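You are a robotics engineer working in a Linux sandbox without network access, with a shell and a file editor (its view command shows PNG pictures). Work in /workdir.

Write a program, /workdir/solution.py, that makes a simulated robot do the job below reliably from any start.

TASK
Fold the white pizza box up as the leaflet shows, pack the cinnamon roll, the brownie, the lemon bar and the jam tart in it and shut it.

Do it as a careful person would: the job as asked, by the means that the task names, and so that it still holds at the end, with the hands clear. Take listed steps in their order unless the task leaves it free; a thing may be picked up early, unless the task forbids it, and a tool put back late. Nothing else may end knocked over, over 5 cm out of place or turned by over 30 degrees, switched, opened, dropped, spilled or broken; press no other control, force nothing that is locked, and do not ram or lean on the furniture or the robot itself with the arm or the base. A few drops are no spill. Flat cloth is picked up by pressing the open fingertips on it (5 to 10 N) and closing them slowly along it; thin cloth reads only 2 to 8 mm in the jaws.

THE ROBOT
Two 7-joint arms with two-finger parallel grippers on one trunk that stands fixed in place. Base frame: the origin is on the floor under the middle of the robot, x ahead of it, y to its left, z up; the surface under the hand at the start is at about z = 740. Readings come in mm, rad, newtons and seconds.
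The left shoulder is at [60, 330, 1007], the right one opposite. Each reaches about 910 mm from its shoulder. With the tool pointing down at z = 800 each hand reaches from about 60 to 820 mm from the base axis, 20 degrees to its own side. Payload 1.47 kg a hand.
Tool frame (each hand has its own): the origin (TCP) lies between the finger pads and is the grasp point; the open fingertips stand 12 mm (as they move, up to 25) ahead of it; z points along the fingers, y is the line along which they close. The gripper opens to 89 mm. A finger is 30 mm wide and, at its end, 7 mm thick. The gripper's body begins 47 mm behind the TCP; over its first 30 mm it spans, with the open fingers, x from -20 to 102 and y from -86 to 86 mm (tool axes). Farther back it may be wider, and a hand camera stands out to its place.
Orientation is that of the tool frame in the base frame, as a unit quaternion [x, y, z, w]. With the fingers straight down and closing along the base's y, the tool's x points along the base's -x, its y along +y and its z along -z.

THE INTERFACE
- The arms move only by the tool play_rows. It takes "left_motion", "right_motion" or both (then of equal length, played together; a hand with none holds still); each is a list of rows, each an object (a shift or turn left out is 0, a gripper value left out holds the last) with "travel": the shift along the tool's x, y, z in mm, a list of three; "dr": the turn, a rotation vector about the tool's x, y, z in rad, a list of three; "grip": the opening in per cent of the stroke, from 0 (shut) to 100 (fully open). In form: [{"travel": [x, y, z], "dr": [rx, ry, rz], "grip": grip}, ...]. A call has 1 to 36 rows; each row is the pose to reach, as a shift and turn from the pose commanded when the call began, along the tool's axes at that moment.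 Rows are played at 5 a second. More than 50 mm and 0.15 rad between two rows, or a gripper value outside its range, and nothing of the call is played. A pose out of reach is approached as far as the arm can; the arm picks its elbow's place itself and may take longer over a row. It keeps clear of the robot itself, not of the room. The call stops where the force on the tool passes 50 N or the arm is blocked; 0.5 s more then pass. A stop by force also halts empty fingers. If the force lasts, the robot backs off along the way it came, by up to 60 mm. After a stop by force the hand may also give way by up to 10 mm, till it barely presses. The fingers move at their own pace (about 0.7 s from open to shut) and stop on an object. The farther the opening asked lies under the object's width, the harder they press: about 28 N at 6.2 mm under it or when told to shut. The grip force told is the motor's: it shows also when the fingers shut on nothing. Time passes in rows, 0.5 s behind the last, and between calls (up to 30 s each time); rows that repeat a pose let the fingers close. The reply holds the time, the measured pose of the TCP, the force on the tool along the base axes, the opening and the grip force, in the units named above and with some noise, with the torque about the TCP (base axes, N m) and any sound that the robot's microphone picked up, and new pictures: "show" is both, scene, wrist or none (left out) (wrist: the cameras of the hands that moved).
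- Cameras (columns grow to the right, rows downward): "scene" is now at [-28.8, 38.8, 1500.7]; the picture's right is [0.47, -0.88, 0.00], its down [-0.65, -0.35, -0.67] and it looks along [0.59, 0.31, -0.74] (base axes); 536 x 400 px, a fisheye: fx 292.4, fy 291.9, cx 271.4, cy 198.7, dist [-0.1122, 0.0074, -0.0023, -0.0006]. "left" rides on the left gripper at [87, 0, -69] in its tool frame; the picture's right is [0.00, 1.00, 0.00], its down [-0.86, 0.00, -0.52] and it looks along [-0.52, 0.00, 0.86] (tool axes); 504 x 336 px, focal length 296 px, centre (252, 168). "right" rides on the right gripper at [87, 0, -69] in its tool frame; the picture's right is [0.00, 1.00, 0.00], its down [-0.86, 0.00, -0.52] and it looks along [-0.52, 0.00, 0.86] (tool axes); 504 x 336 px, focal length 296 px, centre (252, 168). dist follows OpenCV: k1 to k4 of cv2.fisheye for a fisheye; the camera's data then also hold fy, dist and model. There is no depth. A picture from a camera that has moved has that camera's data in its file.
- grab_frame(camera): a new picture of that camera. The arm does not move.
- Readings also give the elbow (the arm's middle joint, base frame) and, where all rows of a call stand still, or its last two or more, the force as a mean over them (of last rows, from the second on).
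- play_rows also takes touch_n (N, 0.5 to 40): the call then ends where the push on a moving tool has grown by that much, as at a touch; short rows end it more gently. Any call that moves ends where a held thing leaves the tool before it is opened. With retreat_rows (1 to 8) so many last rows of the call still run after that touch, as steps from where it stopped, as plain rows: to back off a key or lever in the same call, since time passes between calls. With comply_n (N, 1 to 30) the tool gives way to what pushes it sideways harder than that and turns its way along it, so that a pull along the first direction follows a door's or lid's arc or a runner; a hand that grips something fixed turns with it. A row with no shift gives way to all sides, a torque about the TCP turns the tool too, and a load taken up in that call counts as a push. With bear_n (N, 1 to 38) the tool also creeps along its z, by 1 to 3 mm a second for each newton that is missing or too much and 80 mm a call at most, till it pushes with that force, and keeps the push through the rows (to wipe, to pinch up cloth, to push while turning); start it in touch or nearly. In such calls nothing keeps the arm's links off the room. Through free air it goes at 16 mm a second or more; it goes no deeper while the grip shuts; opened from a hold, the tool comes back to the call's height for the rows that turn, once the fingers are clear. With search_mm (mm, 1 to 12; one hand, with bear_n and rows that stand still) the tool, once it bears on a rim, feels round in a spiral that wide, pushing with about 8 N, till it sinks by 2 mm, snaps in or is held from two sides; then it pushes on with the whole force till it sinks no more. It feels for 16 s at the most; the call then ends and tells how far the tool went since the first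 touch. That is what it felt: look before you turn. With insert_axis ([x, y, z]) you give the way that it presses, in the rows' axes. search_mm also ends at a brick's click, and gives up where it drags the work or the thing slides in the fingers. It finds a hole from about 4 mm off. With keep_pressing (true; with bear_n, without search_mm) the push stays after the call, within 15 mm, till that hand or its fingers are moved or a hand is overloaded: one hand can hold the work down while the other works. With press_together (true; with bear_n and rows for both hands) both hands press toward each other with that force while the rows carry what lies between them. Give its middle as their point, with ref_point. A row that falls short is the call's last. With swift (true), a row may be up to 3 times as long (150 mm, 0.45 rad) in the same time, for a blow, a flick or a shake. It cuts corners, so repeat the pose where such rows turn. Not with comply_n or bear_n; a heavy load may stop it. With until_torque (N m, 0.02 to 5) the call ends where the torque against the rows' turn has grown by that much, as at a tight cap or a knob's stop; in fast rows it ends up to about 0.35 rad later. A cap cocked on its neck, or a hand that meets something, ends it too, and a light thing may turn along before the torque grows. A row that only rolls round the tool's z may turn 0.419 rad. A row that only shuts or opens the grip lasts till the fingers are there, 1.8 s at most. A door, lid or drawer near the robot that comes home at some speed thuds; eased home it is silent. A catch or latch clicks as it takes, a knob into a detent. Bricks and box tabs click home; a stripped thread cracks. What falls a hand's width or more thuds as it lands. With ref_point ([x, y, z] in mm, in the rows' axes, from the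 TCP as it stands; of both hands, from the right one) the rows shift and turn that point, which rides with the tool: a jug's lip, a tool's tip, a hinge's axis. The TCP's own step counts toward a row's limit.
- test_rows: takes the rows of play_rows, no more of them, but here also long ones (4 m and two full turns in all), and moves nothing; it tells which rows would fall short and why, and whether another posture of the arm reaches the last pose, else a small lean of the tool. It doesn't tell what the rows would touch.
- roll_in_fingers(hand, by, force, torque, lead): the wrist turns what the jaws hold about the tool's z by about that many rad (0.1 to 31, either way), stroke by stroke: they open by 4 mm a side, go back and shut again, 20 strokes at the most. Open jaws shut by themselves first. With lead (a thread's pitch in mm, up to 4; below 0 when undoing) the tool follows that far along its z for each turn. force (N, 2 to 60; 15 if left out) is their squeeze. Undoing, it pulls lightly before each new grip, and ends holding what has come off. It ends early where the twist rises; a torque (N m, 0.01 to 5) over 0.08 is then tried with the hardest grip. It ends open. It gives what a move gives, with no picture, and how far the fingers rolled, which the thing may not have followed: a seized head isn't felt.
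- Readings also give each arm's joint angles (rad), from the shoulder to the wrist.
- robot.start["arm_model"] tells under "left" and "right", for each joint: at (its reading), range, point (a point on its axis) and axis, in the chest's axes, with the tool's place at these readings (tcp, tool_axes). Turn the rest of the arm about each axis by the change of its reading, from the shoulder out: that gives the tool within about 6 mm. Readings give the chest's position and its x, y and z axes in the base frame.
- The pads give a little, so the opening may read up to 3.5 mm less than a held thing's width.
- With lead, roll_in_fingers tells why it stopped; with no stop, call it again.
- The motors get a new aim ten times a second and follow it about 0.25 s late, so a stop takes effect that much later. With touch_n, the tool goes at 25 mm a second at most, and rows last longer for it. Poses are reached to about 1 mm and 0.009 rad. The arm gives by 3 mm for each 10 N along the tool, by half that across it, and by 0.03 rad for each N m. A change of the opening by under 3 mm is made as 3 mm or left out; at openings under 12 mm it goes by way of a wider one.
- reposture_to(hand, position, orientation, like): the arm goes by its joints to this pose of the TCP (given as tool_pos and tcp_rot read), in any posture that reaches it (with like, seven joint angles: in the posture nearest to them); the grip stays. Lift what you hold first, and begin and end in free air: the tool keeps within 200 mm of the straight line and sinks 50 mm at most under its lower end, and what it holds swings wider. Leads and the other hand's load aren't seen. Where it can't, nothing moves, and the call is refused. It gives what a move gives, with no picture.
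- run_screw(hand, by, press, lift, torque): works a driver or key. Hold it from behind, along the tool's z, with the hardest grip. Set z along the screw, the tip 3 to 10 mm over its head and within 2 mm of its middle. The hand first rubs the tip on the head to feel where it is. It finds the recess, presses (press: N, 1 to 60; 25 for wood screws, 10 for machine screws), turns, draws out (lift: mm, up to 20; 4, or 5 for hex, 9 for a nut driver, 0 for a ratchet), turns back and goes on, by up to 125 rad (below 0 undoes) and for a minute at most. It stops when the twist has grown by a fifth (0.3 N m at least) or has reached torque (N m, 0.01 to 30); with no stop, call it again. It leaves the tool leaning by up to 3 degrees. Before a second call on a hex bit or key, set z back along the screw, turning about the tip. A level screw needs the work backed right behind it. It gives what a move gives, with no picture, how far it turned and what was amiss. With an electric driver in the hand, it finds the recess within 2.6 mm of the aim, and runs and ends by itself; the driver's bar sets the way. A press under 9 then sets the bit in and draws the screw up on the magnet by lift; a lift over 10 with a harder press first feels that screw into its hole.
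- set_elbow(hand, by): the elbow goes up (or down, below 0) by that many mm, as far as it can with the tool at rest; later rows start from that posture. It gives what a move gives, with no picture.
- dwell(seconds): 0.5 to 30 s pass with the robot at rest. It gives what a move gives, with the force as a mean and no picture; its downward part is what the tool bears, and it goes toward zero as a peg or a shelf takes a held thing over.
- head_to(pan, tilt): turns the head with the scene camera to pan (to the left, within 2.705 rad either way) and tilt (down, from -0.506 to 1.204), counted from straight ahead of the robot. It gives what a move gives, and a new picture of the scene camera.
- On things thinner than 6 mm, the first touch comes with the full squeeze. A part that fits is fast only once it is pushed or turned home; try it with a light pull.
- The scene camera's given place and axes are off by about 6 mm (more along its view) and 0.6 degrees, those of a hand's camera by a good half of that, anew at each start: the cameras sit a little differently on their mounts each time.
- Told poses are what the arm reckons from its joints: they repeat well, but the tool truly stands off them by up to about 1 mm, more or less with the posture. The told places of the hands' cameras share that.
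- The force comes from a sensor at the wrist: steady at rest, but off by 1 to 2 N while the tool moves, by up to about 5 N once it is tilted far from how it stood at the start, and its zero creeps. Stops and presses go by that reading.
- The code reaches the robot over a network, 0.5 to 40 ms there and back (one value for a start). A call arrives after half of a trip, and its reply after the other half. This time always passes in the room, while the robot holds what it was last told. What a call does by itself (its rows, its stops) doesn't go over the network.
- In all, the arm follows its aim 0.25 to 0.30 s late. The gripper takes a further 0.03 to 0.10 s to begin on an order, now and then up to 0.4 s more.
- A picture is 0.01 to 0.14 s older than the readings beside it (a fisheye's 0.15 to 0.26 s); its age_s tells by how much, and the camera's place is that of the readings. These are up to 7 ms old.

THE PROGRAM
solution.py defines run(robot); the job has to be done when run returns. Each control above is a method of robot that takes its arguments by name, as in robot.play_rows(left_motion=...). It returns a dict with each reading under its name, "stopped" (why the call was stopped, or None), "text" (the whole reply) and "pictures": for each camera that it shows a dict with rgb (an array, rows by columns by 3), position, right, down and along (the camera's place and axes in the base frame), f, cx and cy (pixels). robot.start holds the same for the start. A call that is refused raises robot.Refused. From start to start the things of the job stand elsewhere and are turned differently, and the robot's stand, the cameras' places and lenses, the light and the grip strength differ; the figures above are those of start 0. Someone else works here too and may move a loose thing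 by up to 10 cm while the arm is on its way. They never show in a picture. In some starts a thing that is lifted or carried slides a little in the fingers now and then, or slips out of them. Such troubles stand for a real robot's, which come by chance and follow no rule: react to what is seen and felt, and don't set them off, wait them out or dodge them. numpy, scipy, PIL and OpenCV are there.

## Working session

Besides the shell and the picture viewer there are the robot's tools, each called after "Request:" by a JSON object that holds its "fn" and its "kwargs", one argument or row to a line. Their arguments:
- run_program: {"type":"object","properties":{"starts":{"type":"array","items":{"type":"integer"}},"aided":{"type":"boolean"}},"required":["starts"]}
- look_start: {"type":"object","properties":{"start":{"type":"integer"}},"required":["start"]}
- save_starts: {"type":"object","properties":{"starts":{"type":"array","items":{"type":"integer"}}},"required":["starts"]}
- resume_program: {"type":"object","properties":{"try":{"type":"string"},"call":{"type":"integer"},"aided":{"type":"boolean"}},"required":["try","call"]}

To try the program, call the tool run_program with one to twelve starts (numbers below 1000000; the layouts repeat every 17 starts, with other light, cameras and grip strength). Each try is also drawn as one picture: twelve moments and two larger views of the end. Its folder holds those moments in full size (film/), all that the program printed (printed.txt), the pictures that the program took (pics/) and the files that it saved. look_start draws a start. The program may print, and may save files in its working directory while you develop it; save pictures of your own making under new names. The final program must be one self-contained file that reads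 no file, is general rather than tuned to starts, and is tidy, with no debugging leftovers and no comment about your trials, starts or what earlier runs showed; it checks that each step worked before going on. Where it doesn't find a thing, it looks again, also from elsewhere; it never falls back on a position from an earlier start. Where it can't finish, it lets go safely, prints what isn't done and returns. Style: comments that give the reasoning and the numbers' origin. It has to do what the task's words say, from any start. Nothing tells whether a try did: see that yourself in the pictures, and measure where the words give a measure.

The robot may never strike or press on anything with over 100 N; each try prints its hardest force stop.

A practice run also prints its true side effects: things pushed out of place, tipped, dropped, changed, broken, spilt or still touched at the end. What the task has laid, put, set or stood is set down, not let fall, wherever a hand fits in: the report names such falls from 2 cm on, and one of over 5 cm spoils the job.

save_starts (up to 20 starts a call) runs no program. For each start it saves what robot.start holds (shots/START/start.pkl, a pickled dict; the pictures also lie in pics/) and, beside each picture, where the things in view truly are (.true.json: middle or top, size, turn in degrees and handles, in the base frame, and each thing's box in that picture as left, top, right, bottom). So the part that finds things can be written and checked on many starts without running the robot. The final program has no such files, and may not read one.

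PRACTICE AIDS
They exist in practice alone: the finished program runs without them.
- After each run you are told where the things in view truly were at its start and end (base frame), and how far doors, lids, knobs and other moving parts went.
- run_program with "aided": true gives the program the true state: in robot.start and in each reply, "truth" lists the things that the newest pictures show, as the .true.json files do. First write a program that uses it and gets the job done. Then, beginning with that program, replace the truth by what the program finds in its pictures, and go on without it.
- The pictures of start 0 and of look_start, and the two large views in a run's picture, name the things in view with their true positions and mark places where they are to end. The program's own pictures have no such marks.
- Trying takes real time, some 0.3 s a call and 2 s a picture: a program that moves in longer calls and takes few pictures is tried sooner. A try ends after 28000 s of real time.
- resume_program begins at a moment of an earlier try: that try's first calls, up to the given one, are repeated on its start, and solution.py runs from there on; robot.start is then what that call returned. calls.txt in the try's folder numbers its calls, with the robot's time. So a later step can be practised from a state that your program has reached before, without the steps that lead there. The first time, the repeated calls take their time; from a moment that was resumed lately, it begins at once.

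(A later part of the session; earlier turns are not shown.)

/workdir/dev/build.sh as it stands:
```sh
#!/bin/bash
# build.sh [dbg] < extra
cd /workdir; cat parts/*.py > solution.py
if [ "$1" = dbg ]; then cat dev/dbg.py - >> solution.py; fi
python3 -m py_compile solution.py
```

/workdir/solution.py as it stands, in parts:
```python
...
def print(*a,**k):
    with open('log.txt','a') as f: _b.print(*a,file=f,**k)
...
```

View /workdir/runs/087_start36/film.png

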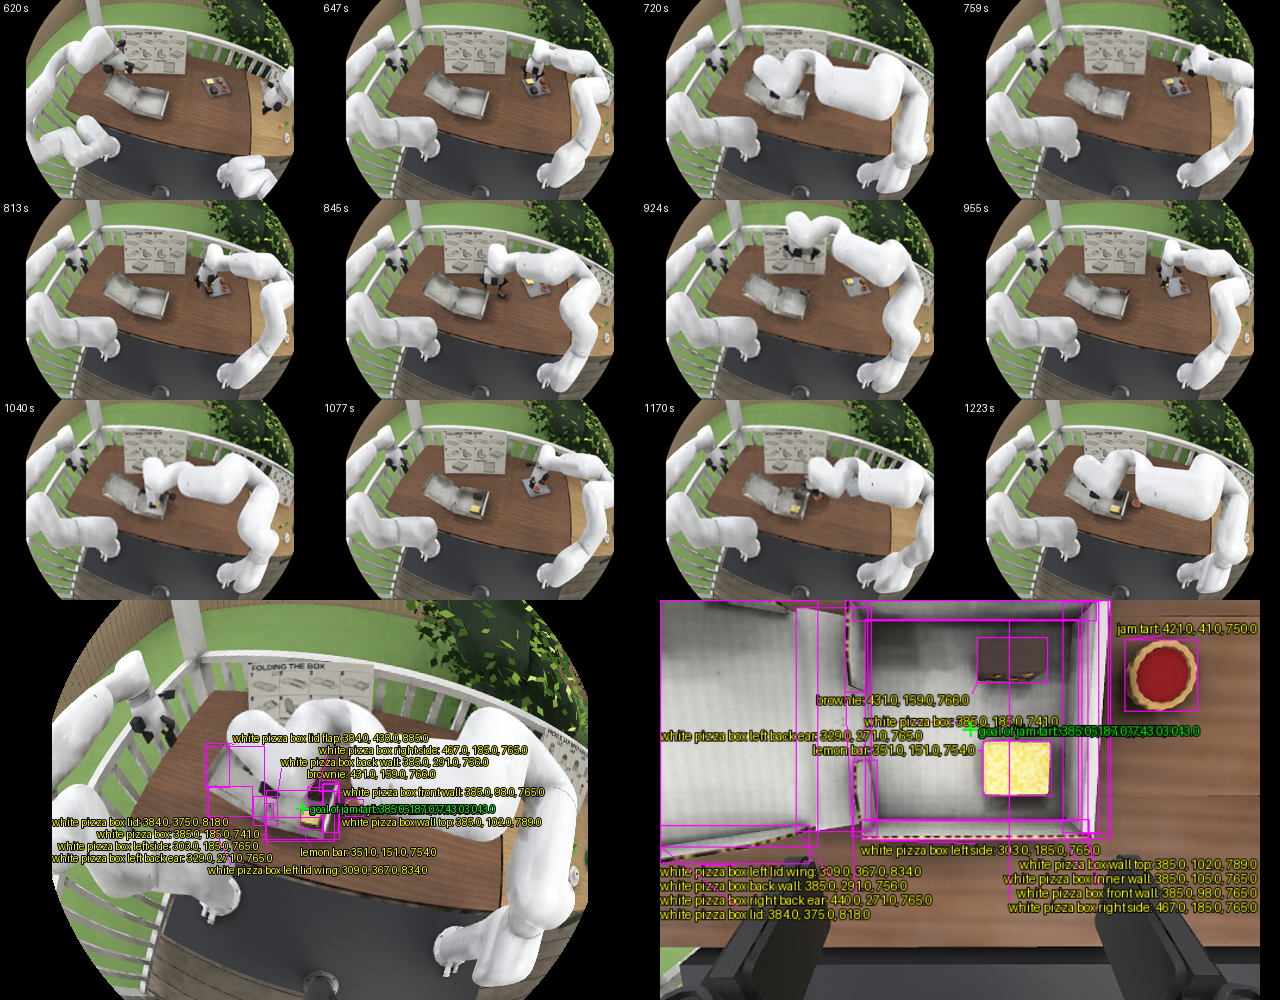

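```bash
cd /workdir; cat parts/30_see.py parts/35_room.py; sed -n '/def on_far_side/,/def lock_front/p' parts/50_fold.py
```

```text
# ---------------------------------------------------------------- pictures

class View:
    """A picture, with the place it was taken from and the parts of it that the robot itself hides."""

    def __init__(self, picture, balls, mount=np.zeros(6)):
        self.lens = picture
        self.remount(mount)
        rgb = cv2.GaussianBlur(picture["rgb"].astype(np.float32), (0, 0), 0.8) + 4
        # the brightest things in view are card, leaflet or arm, all white: they give the colour cast
        bright = rgb[..., 2] >= np.percentile(rgb[..., 2], 97)
        self.rgb = rgb / np.median(rgb[bright], axis=0)
        # about 0 on the brown table, 0.4 on lit card and 0.2 on card in shade
        self.pale = self.rgb[..., 2] - 0.6 * self.rgb[..., 0]
        # 1 on card, lit or in shade, and -1 on the table, whose blue stays under 0.8 of its red even where it glares
        self.white = np.clip(np.minimum((self.rgb[..., 2] / self.rgb[..., 0] - 0.85) / 0.08, self.rgb[..., 2] / 0.15 - 1), -1, 1)
        self.clear = np.ones(self.pale.shape, np.uint8)
        ahead = (balls[:, :3] - self.eye) @ self.axes[:, 2]
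        for ball, depth in zip(balls, ahead):
            if depth > ball[3] + 5:
                ring = ball[:3] + ball[3] * np.vstack([self.axes.T, -self.axes.T, np.array(CUBE) @ self.axes.T / 3 ** .5])
                cv2.fillConvexPoly(self.clear, cv2.convexHull(self.project(ring).astype(np.int32)), 0)
        self.clear = cv2.erode(self.clear, np.ones((5, 5), np.uint8))

    def remount(self, mount):
        """Correct the told place by a shift (mm) and a turn (degrees) in the camera's own axes."""
        axes = np.array([self.lens[k] for k in ("right", "down", "along")], float).T
        self.eye = self.lens["position"] + axes @ mount[:3]
        self.axes = axes @ Rotation.from_rotvec(np.radians(mount[3:])).as_matrix()

    def project(self, points):
        x, y, z = np.moveaxis((points - self.eye) @ self.axes, -1, 0)
        lens = self.lens
        if "dist" in lens:
            r = np.hypot(x, y) + 1e-9
            a = np.arctan2(r, z)
            scale = a * np.polyval([*lens["dist"][::-1], 1], a * a) / r
        else:
            scale = 1 / np.maximum(z, 5)
        return np.stack([lens["cx"] - 0.5 + lens["f"] * x * scale,
                         lens["cy"] - 0.5 + lens.get("fy", lens["f"]) * y * scale], -1)


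def sample(image, pixels):
    """The image's values at these pixels; 0 beyond its border."""
    flat = np.asarray(pixels, np.float32).reshape(-1, pixels.shape[-2], 2)
    return cv2.remap(image, flat, None, cv2.INTER_LINEAR).reshape(pixels.shape[:-1] + image.shape[2:])


def grid(x0, x1, y0, y1, z, step):
    """Points of a level plane; rows run along x, columns along y."""
    x, y = np.meshgrid(np.arange(x0, x1, step), np.arange(y0, y1, step), indexing="ij")
    return np.stack([x, y, np.full(x.shape, z)], -1).astype(float)


# ---------------------------------------------------------------- the box

def mirrored(half):
    return half + [(-u, v) for u, v in half[::-1]]


def blank():
    """The blank as measured in pictures: for each panel its parent, a point and the axis of its crease,
    and its outline. u runs across the blank and v from the front wall to the lid, both from the floor's middle."""
    across = lambda parent, v, half: (parent, (0, v), (np.sign(v), 0), mirrored(half))
    panels = {
        "floor": (None, (0, 0), (1, 0), mirrored([(81.4, -86.6), (81.4, 86.6)])),
        "front wall": across("floor", -86.6, [(82.5, -86.6), (82.5, -133.6)]),
        "wall top": across("front wall", -133.6, [(80, -133.6), (80, -140.5)]),
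        "inner wall": across("wall top", -140.5, [(79.2, -140.5), (76.3, -184.7), (63, -184.7), (60, -187.8), (29, -187.8), (26, -184.7)]),
        "back wall": across("floor", 86.6, [(82, 86.6), (82, 133.3)]),
        "lid": across("back wall", 133.3, [(77.8, 133.3), (77.8, 298)]),
        "flap": across("lid", 297, [(72.2, 297), (61, 336.2)])}
    for s, side in ((-1, "near "), (1, "far ")):
        flip = lambda points: [(s * u, v) for u, v in points]
        panels[side + "side"] = ("floor", (s * 81.4, 0), (0, -s), flip([(81.4, -83.3), (129, -83.3), (129, 83.3), (81.4, 83.3)]))
        panels[side + "front ear"] = (side + "side", (0, -83.3), (-1, 0),
                                      flip([(84, -83.3), (127, -83.3), (127, -122.6), (117.2, -142.7), (84, -142.7)]))
        panels[side + "back ear"] = (side + "side", (0, 83.3), (1, 0),
                                     flip([(84, 83.3), (127, 83.3), (127, 118.2), (116.8, 138), (84, 138)]))
        panels[side + "wing"] = ("lid", (s * 76.5, 0), (0, -s),
                                 flip([(76.5, 139.5), (85, 141), (95.2, 148), (104, 159), (116.2, 182.6), (116.2, 275.7), (76.5, 291)]))
    return panels


class Box:
    """Where the box lies and how far each crease is folded, in degrees."""

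    PANELS = blank()

    def __init__(self):
        self.frame = None
        self.angle = dict.fromkeys(self.PANELS, 0.0)
        self.locked = set()  # creases that can no longer move
        rim, along, owner = [], [], []
        for k, (_, _, _, outline) in enumerate(self.PANELS.values()):
            corners = np.array([(u, v, CARD / 2) for u, v in outline])
            for a, b in zip(corners, np.roll(corners, -1, 0)):
                length = np.linalg.norm(b - a)
                for t in np.linspace(0, 1, int(length / 5) + 1, endpoint=False):
                    rim.append(a + (b - a) * t)
                    along.append((b - a) / length * (t > 0))  # corners have no direction
                    owner.append(k)
        self.rim, self.along, self.owner = np.array(rim), np.array(along), np.array(owner)

    def edges(self, frame, angle, eye):
        """The panels' rims in the room, on the face that is turned to the eye, and their directions."""
        placed = {None: (frame.axes, frame.origin)}
        for name, (parent, point, axis, _) in self.PANELS.items():
            rot, shift = placed[parent]
            step, point = turn((*axis, 0), angle[name]), vec(*point, CARD / 2)
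            placed[name] = rot @ step, rot @ (point - step @ point) + shift
        rots, shifts = (np.array([placed[name][k] for name in self.PANELS])[self.owner] for k in (0, 1))
        points, normals = np.einsum("nij,nj->ni", rots, self.rim) + shifts, rots[:, :, 2]
        facing = np.sign(((eye - points) * normals).sum(1, keepdims=True))
        return points + normals * facing * CARD / 2, np.einsum("nij,nj->ni", rots, self.along)

    def fill(self, pixels, shape):
        mask = np.zeros(shape, np.uint8)
        for k in range(len(self.PANELS)):
            cv2.fillPoly(mask, [np.round(pixels[self.owner == k] * 8).astype(np.int32)], 1, shift=3)
        return mask

    def silhouette(self, view, angle):
        pixels = view.project(self.edges(self.frame, angle, view.eye)[0])
        return cv2.morphologyEx(self.fill(pixels, view.pale.shape), cv2.MORPH_CLOSE, np.ones((7, 7), np.uint8))

    def search(self, view):
        """Find the box anywhere on the table, by its silhouette at every turn."""
        step = 6.0
        plane = grid(-100, 1100, -700, 1000, TABLE, step)
        pixels = view.project(plane)
        seen = sample(np.clip(view.pale / 0.14 - 1, -1, 1) * view.clear, pixels)
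        near = self.frame.origin if self.frame else vec(430, 190, TABLE)
        best = -np.inf
        for yaw in range(-180, 180, 5):
            points = self.edges(Frame(*near, yaw), self.angle, view.eye)[0]
            shadow = view.eye + (points - view.eye) * (view.eye[2] - TABLE) / (view.eye[2] - points[:, 2:])
            mask = self.fill(((shadow - near) / step + 65)[:, 1::-1], (131, 131))
            # pale inside, and a band of bare table all round
            template = (2.0 * mask - cv2.dilate(mask, np.ones((9, 9), np.uint8))).astype(np.float32)
            template[cv2.erode(mask, np.ones((9, 9), np.uint8)) > 0] = 0.3
            score = cv2.matchTemplate(seen, template, cv2.TM_CCORR)
            if score.max() > best:
                i, j = np.unravel_index(score.argmax(), score.shape)
                best, self.frame = score.max(), Frame(*plane[i + 65, j + 65], yaw)

    def measure(self, view, reach):
        """Look for the step from card to table within `reach` pixels of each rim point on the silhouette.
        Gives the points' numbers, the outward normals, the pixels found, and which of them are sound."""
        points, along = self.edges(self.frame, self.angle, view.eye)
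        pixels = view.project(points)
        normals = (view.project(points + along) - pixels)[:, ::-1] * (1, -1)
        normals /= np.linalg.norm(normals, axis=1, keepdims=True) + 1e-9
        across = lambda image, t: sample(image, pixels[:, None] + normals[:, None] * np.reshape(t, (-1, 1)))
        inside = across(self.silhouette(view, self.angle), [-3, 3]).astype(int)
        normals *= (inside[:, 0] - inside[:, 1])[:, None]
        used = np.flatnonzero(normals.any(1) & across(view.clear, [-4, 0, 4]).all(1))
        steps = np.arange(-reach - 3, reach + 4)
        pale = across(view.pale, steps)[used]
        drop = pale[:, :-2] - pale[:, 2:]
        valid = (pale[:, :-6] > 0.11) & (pale[:, 6:] < 0.6 * pale[:, :-6]) & (across(view.clear, steps[6:])[used] > 0)
        strength = drop[:, 2:-2] * valid * (1 - 0.3 * np.abs(steps[3:-3]) / reach)
        k, n = strength.argmax(1), np.arange(len(used))
        a, b, c = drop[n, k + 1], drop[n, k + 2], drop[n, k + 3]
        offset = k - reach + np.clip(0.5 * (a - c) / np.minimum(a - 2 * b + c, -1e-6), -1, 1)
        return used, normals[used], pixels[used] + normals[used] * offset[:, None], strength[n, k] > 0.04

    def fit(self, views, mounts=None, reaches=(20, 8, 3, 3), doubt=30, rigid=False):
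        """Fit place, turn and folded creases to the outline in these pictures, and with `mounts`
        (a correction for each picture, shared within a camera) the cameras too. Gives the share of the outline found."""
        start, folded = self.frame, [name for name, a in self.angle.items() if a and not rigid and name not in self.locked]
        cameras = list({id(m): m for m in mounts or []}.values())
        x0 = np.concatenate([[*start.origin[:2], start.yaw], [self.angle[name] for name in folded], *cameras])
        # what is believed beforehand holds what the pictures leave open; the mounts' spread is the stated one
        spread = np.array([doubt, doubt, doubt / 3] + [5] * len(folded) + [3, 3, 6, 0.35, 0.35, 0.35] * len(cameras))

        def apply(x):
            self.frame = Frame(x[0], x[1], TABLE, x[2])
            self.angle.update(zip(folded, x[3:]))
            for mount, values in zip(cameras, x[3 + len(folded):].reshape(-1, 6)):
                mount[:] = values
            for view, mount in zip(views, mounts or []):
                view.remount(mount)

        def misses(x):
            apply(x)
            return np.concatenate([((view.project(self.edges(self.frame, self.angle, view.eye)[0][used]) - found) * normals).sum(1)[sound]
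                                   for view, (used, normals, found, sound) in zip(views, seen)])

        x = x0
        for reach in reaches:
            seen = [self.measure(view, reach) for view in views]
            scale = max(reach / 4, 0.7)
            robust = lambda r: r * (1 + (r / scale) ** 2) ** -0.35
            x = least_squares(lambda x: np.r_[robust(misses(x)), (x - x0) / spread], x, x_scale=spread, max_nfev=12).x
            apply(x)
        return (np.abs(misses(x)) < 1.5).sum() / max(sum(len(used) for used, *_ in seen), 30)

    def gauge(self, view, name):
        """How far a crease is folded: the angle that agrees best with the picture. Over the table a panel
        shows in the silhouette; over other card only its cut edge does, as a thin dark line."""
        evidence = np.minimum(view.white, view.pale / 0.08 - 1) * view.clear
        lines = cv2.morphologyEx(view.rgb[..., 2], cv2.MORPH_BLACKHAT, np.ones((9, 9))) * view.clear
        own = self.owner == list(self.PANELS).index(name)

        def score(a):
            angle = {**self.angle, name: a}
            rim = self.edges(self.frame, angle, view.eye)[0]
            # among angles that look alike, the expected one stands
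            return ((evidence * self.silhouette(view, angle)).sum() - abs(a - self.angle[name])
                    + 50 * sample(lines, view.project(rim))[own & (rim[:, 2] > TABLE + 25)].sum())

        self.angle[name] = max(np.arange(-20, 121, 3.0), key=score)

    def footprint(self):
        return self.edges(Frame(0, 0, 0, 0), self.angle, UP)[0][::3, :2]

    def flat_spots(self):
        """The middles of the panels that lie on the table with room above them, and the floor's front half."""
        flat = lambda name: name is None or not self.angle[name] and flat(self.PANELS[name][0])
        return np.array([(*(np.min(outline, 0) + np.max(outline, 0)) / 2, 0) for name, (*_, outline) in self.PANELS.items()
                         if flat(name) and name not in ("front wall", "wall top", "back wall")] + [(-25, -42, 0)])


# ---------------------------------------------------------------- room on the table

class Table:
    """Where the table is bare, from a picture of the scene camera, and ways to slide the box over it."""

    STEP = 5.0

    def __init__(self, view, box):
        self.plane = grid(0, 1000, -700, 1000, TABLE, self.STEP)
        pixels = view.project(self.plane)
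        rgb, seen = sample(view.rgb, pixels) + 1e-3, sample(view.clear, pixels) > 0
        card = ndimage.binary_dilation(sample(box.silhouette(view, box.angle), pixels), iterations=3)
        redness = np.log(rgb[..., 0] / rgb[..., 1])
        around = ndimage.binary_dilation(card, iterations=8) & ~card & seen
        bare = redness > 0.55 * np.percentile(redness[around], 60)
        # the front edge is the first row that is mostly table, less the 12 mm that the board's front face adds
        x, y = self.plane[..., 0], self.plane[..., 1]
        counted = seen & ~card & (y > -250) & (y < 450)
        rows = (bare & counted).sum(1) > 0.7 * counted.sum(1)
        self.edge = x[ndimage.binary_opening(rows, np.ones(8)).argmax(), 0] + 12
        taken = ndimage.binary_opening(~bare & ~card & seen & (x > self.edge), np.ones((3, 3)))
        taken = ndimage.binary_fill_holes(ndimage.binary_closing(taken, np.ones((5, 5))))
        self.free = ndimage.distance_transform_edt(~taken) * self.STEP
        # what hides over twice the tin's area (1100 cells) is taken to stand tall, as the leaflet does
        labels, _ = ndimage.label(taken)
        tall = taken & (np.bincount(labels.ravel()) > 2400)[labels]
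        self.headroom = ndimage.distance_transform_edt(~tall) * self.STEP

    def room(self, points, high=False):
        """Distance from these points to the nearest thing on the table; with `high`, to the nearest tall one."""
        cells = (np.asarray(points)[..., :2] - self.plane[0, 0, :2]) / self.STEP
        return ndimage.map_coordinates(self.headroom if high else self.free, np.moveaxis(cells, -1, 0), order=1, mode="nearest")

    def best_place(self, wish, low, high):
        """The place nearest to `wish` with the box square to the robot, the points `low` (u, v) clear of
        everything, those of the tray over the table, and the points `high` clear of tall things."""
        places = grid(wish[0] - 60, wish[0] + 120, wish[1] - 60, wish[1] + 300, TABLE, self.STEP).reshape(-1, 3)
        lack = lambda room: np.maximum(25 - room.min(1), 0)
        cost = np.linalg.norm((places[:, :2] - wish) * (1.5, 1), axis=1)
        cost += 20 * lack(self.room(places[:, None, :2] + low)) + 20 * lack(self.room(places[:, None, :2] + high, True))
        cost += 20 * np.maximum(self.edge + 25 - places[:, 0] - low[low[:, 1] < 135, 0].min(), 0)
        return Frame(*places[cost.argmin()], 0)

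    def way(self, start, goal, outline):
        """Places (x, y, turn) for the point by which the box is slid: the shortest way of
        shift, turn and shift that keeps `outline`, given about that point, off the other things."""
        def trouble(way):
            steps = np.concatenate([np.linspace(a, b, 14) for a, b in zip(way, way[1:])])
            c, s = cosd(steps[:, 2:]), sind(steps[:, 2:])
            x, y = steps[:, :1] + c * outline[:, 0] - s * outline[:, 1], steps[:, 1:2] + s * outline[:, 0] + c * outline[:, 1]
            squeeze = np.maximum(20 - self.room(np.stack([x, y], -1)).min(1), 0)
            # the hand must press over the table, and the less of the card hangs over the edge the better
            return (40 * squeeze.max() + 10 * squeeze.mean() + 40 * max(self.edge + 70 - steps[:, 0].min(), 0)
                    + 0.5 * max(self.edge - x.min(), 0) + 0.2 * np.abs(np.diff(way, axis=0)).sum())

        ways = []
        swing = wrap(goal[2] - start[2])
        for end in [start[2] + swing] + [start[2] + swing - 360 * np.sign(swing)] * int(abs(swing) > 120):
            ways.append(np.array([start, (*goal[:2], end)]))
            for x, y, _ in grid(self.edge + 75, 620, 50, 560, 0, 25).reshape(-1, 3):
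                ways.append(np.array([start, (x, y, start[2]), (x, y, end), (*goal[:2], end)]))
        return min(ways, key=trouble)
    def on_far_side(self, end, v, lean):
        """Poses of a hand that has the far side at v, n mm up, with the tray tipped
        by an angle about the front (`end` -1) or back (+1) crease of its floor."""
        def pose(angle, width, n=22):
            frame, slant = self.box.frame, 90 - self.box.angle["far side"]
            place, axes, _ = frame.pose((81.4 + n * sind(slant), v, n * cosd(slant)), 270, width, (slant, lean))
            hinge, tip = frame.world((0, 86.6 * end, CARD / 2)), turn(frame.axes[:, 0], -end * angle)
            return hinge + tip @ (place - hinge), tip @ axes, width
        return pose

    def crease_front(self):
        """Lifted by its far edge, the front wall might give at any of its three creases. So it is held
        down, and the tray is tipped up by a side instead; set down again, the tray leaves the wall aslant."""
        H, box = self.hands, self.box
        side = self.on_far_side(-1, 40, 24)

        def act():
            self.hold(RIGHT, (0, -128), (0, -24), (0, 0), side(0, 30, 120), 190)
            self.pinch_card(LEFT, side(0, 30, 65), side(0, 30))
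            H.move(LEFT, [side(a, 0) for a in range(7, 50, 7)], 80)
            H.wait(3)
            box.angle["front wall"] = 20.0
            # held down any longer, the wall would be bent flat again
            H.move(LEFT, [side(a, 0) for a in (42, 35, 27)], 80)
            back = -self.braced.pop(RIGHT)
            H.move(RIGHT, [H.pose(RIGHT, back + 8 * UP), H.pose(RIGHT, box.frame.axes @ (0, -85, 70))], 150)
            H.move(LEFT, [side(a, 0) for a in (20, 13, 6, 1)], 80)
            H.grip(LEFT, 30, 3)
            H.move(LEFT, [side(0, 30, 80)])

        def done():
            self.locate(0, ["front wall"])
            return box.angle["front wall"] > 9

        self.insist("Creasing the front wall", act, done)

    def lock_front(self):
```

```bash
cd /workdir; dev/build.sh </dev/null; python3 - <<'EOF'
import ast,re,collections
src=open('/workdir/solution.py').read(); T=ast.parse(src)
words=collections.Counter(re.findall(r'\w+',src))
for n in ast.walk(T):
    if isinstance(n,(ast.FunctionDef,ast.ClassDef)) and words[n.name]<2: print('unused def',n.name)
    if isinstance(n,(ast.FunctionDef,ast.Lambda)):
        body=n.body if isinstance(n.body,list) else [n.body]
        loads={m.id for b in body for m in ast.walk(b) if isinstance(m,ast.Name) and isinstance(m.ctx,ast.Load)}
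        stores={m.id for b in body for m in ast.walk(b) if isinstance(m,ast.Name) and isinstance(m.ctx,ast.Store)}
        for a in n.args.args:
            if a.arg not in loads and a.arg!='self': print('unused arg',getattr(n,'name','lambda'),a.arg,n.lineno)
        for s in stores-loads-{'_'}: print('unused local',getattr(n,'name','lambda'),s,n.lineno)
    if isinstance(n,ast.Attribute) and isinstance(n.ctx,ast.Store) and words[n.attr]<2: print('unused attr',n.attr)
for n in T.body:
    if isinstance(n,ast.Assign):
        for m in ast.walk(n.targets[0]):
            if isinstance(m,ast.Name) and words[m.id]<2: print('unused const',m.id)
print(max(map(len,src.split('\n'))), len(src.split('\n')))
EOF
head -20 solution.py; grep -n -i "trial\|start [0-9]\|debug\|truth\|open(" solution.py; sed -n '/    def carry/,/^# ---.*shutting/p' solution.py
```

```text
139 1408
import re
from itertools import product

import cv2
import numpy as np
from scipy import ndimage
from scipy.optimize import least_squares
from scipy.spatial.transform import Rotation

LEFT, RIGHT = "left", "right"
UP = np.array([0.0, 0.0, 1.0])
DOWN = np.diag([-1.0, 1.0, -1.0])  # tool axes with the fingers down and the camera toward the robot
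STROKE = 88.9                      # the gripper's full opening
TABLE = 740.0                      # height of the table top
CARD = 2.6                         # thickness of the card
TIN = TABLE + 4                    # height of the baking tin's floor
CAMERA = np.array([87.0, 0, -69])  # a hand's camera in its tool frame
CUBE = [(x, y, z) for x in (-1, 1) for y in (-1, 1) for z in (-1, 1)]


    def carry(self, pastry):
        H = self.hands
        at = lambda place, z, width: ROOM.pose((*place[:2], z), place[2], width)
        self.seek(pastry)
        way, across, wide = self.plan_carry(pastry)
        H.swing(RIGHT, at(way[0], 130, wide))
        H.move(RIGHT, [at(way[0], 110, wide), at(way[0], 50, wide)])
        # a last look, since it may have been moved meanwhile
        if not pastry.find(self.view(RIGHT), way[0], 14, 0.5) or np.linalg.norm(pastry.frame.origin[:2] - way[0, :2]) > 7:
            raise Trouble("it is no longer where it was")
        H.move(RIGHT, [at(way[0], self.LOW, wide)], 20, touch_n=3)
        if H.tip(RIGHT)[2] > TABLE + self.LOW + 4:
            raise Trouble("a finger comes down on something")
        width = self.grip_softly(across, pastry.give)
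        H.carrying = True
        # if something is in the way at its slot, it goes back to where it was
        for route in (way, way[::-1]):
            H.move(RIGHT, [at(route[0], self.HIGH, width)], 80)
            H.move(RIGHT, [at(place, self.HIGH, width) for place in route[1:]], 150)
            if not H.loaded():
                raise Trouble("it has slipped out of the fingers")
            H.move(RIGHT, [at(route[-1], self.LOW - 3, width)], 20, touch_n=3)
            height = H.tip(RIGHT)[2] - TABLE
            if height < self.LOW + 13:  # by that much it may have slid down in the fingers
                break
        H.carrying = False
        H.move(RIGHT, [at(route[-1], height, across + 5)] * 4)

    def empty_hand(self):
        """A pastry that is still held after a mishap is lowered till it rests, before the fingers open."""
        H = self.hands
        held, H.carrying = H.loaded(), False
        if held:
            H.move(RIGHT, [H.pose(RIGHT, (TABLE + 5 - H.tip(RIGHT)[2]) * UP)], 20, touch_n=3)
            H.grip(RIGHT, H.opening(RIGHT) + 12)
        self.let_go(RIGHT)

    def in_tray(self):
        """The pastries that are seen at their slots."""
        box = self.box
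        view = self.look(RIGHT, box.frame.world((0, 10, 0)), 300)
        if box.fit([view]) < 0.6:
            self.park(RIGHT)
            self.locate()
            self.park(LEFT)
            view = self.look(RIGHT, box.frame.world((0, 10, 0)), 300)
        return [p for p in self.pastries if p.find(view, box.frame.origin, 70)
                and np.abs(box.frame.local(p.frame.origin)[:2] - self.SLOTS[p.name][:2]).max() < 9]

    def pack(self):
        self.park(LEFT)
        tries, packed = dict.fromkeys(self.pastries, 5), []
        while len(packed) < len(self.pastries):
            missing = [p for p in self.pastries if p not in packed]
            pastry = next((p for p in missing if tries[p]), None)
            if pastry is None:
                raise Trouble("still outside the box: " + ", ".join(p.name for p in missing))
            tries[pastry] -= 1
            try:
                self.carry(pastry)
                packed.append(pastry)
            except Trouble as trouble:
                print("Packing the %s: %s" % (pastry.name, trouble))
            self.empty_hand()
            packed = [p for p in self.in_tray() if p in packed]
        self.park(RIGHT)


# ---------------------------------------------------------------- shutting
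```

```bash
cd /workdir; python3 - <<'EOF'
P='parts/10_geom.py'
s=open(P).read()
s='''"""Folds the pizza box as its leaflet shows, packs the four pastries in it and shuts it.

The box is found, and followed fold by fold, by fitting a hinged model of the blank to its outline in the
pictures; the pastries are found by their tops. After each step a picture tells whether it worked, and the
step is done again if it did not. Lengths are in mm, forces in N and angles, but for the joints', in degrees.
"""
'''+s
open(P,'w').write(s)
EOF
dev/build.sh </dev/null; cp solution.py dev/final_088.py; rm -rf dev/parts_088; cp -r parts dev/parts_088
```

```text
(no output)
```

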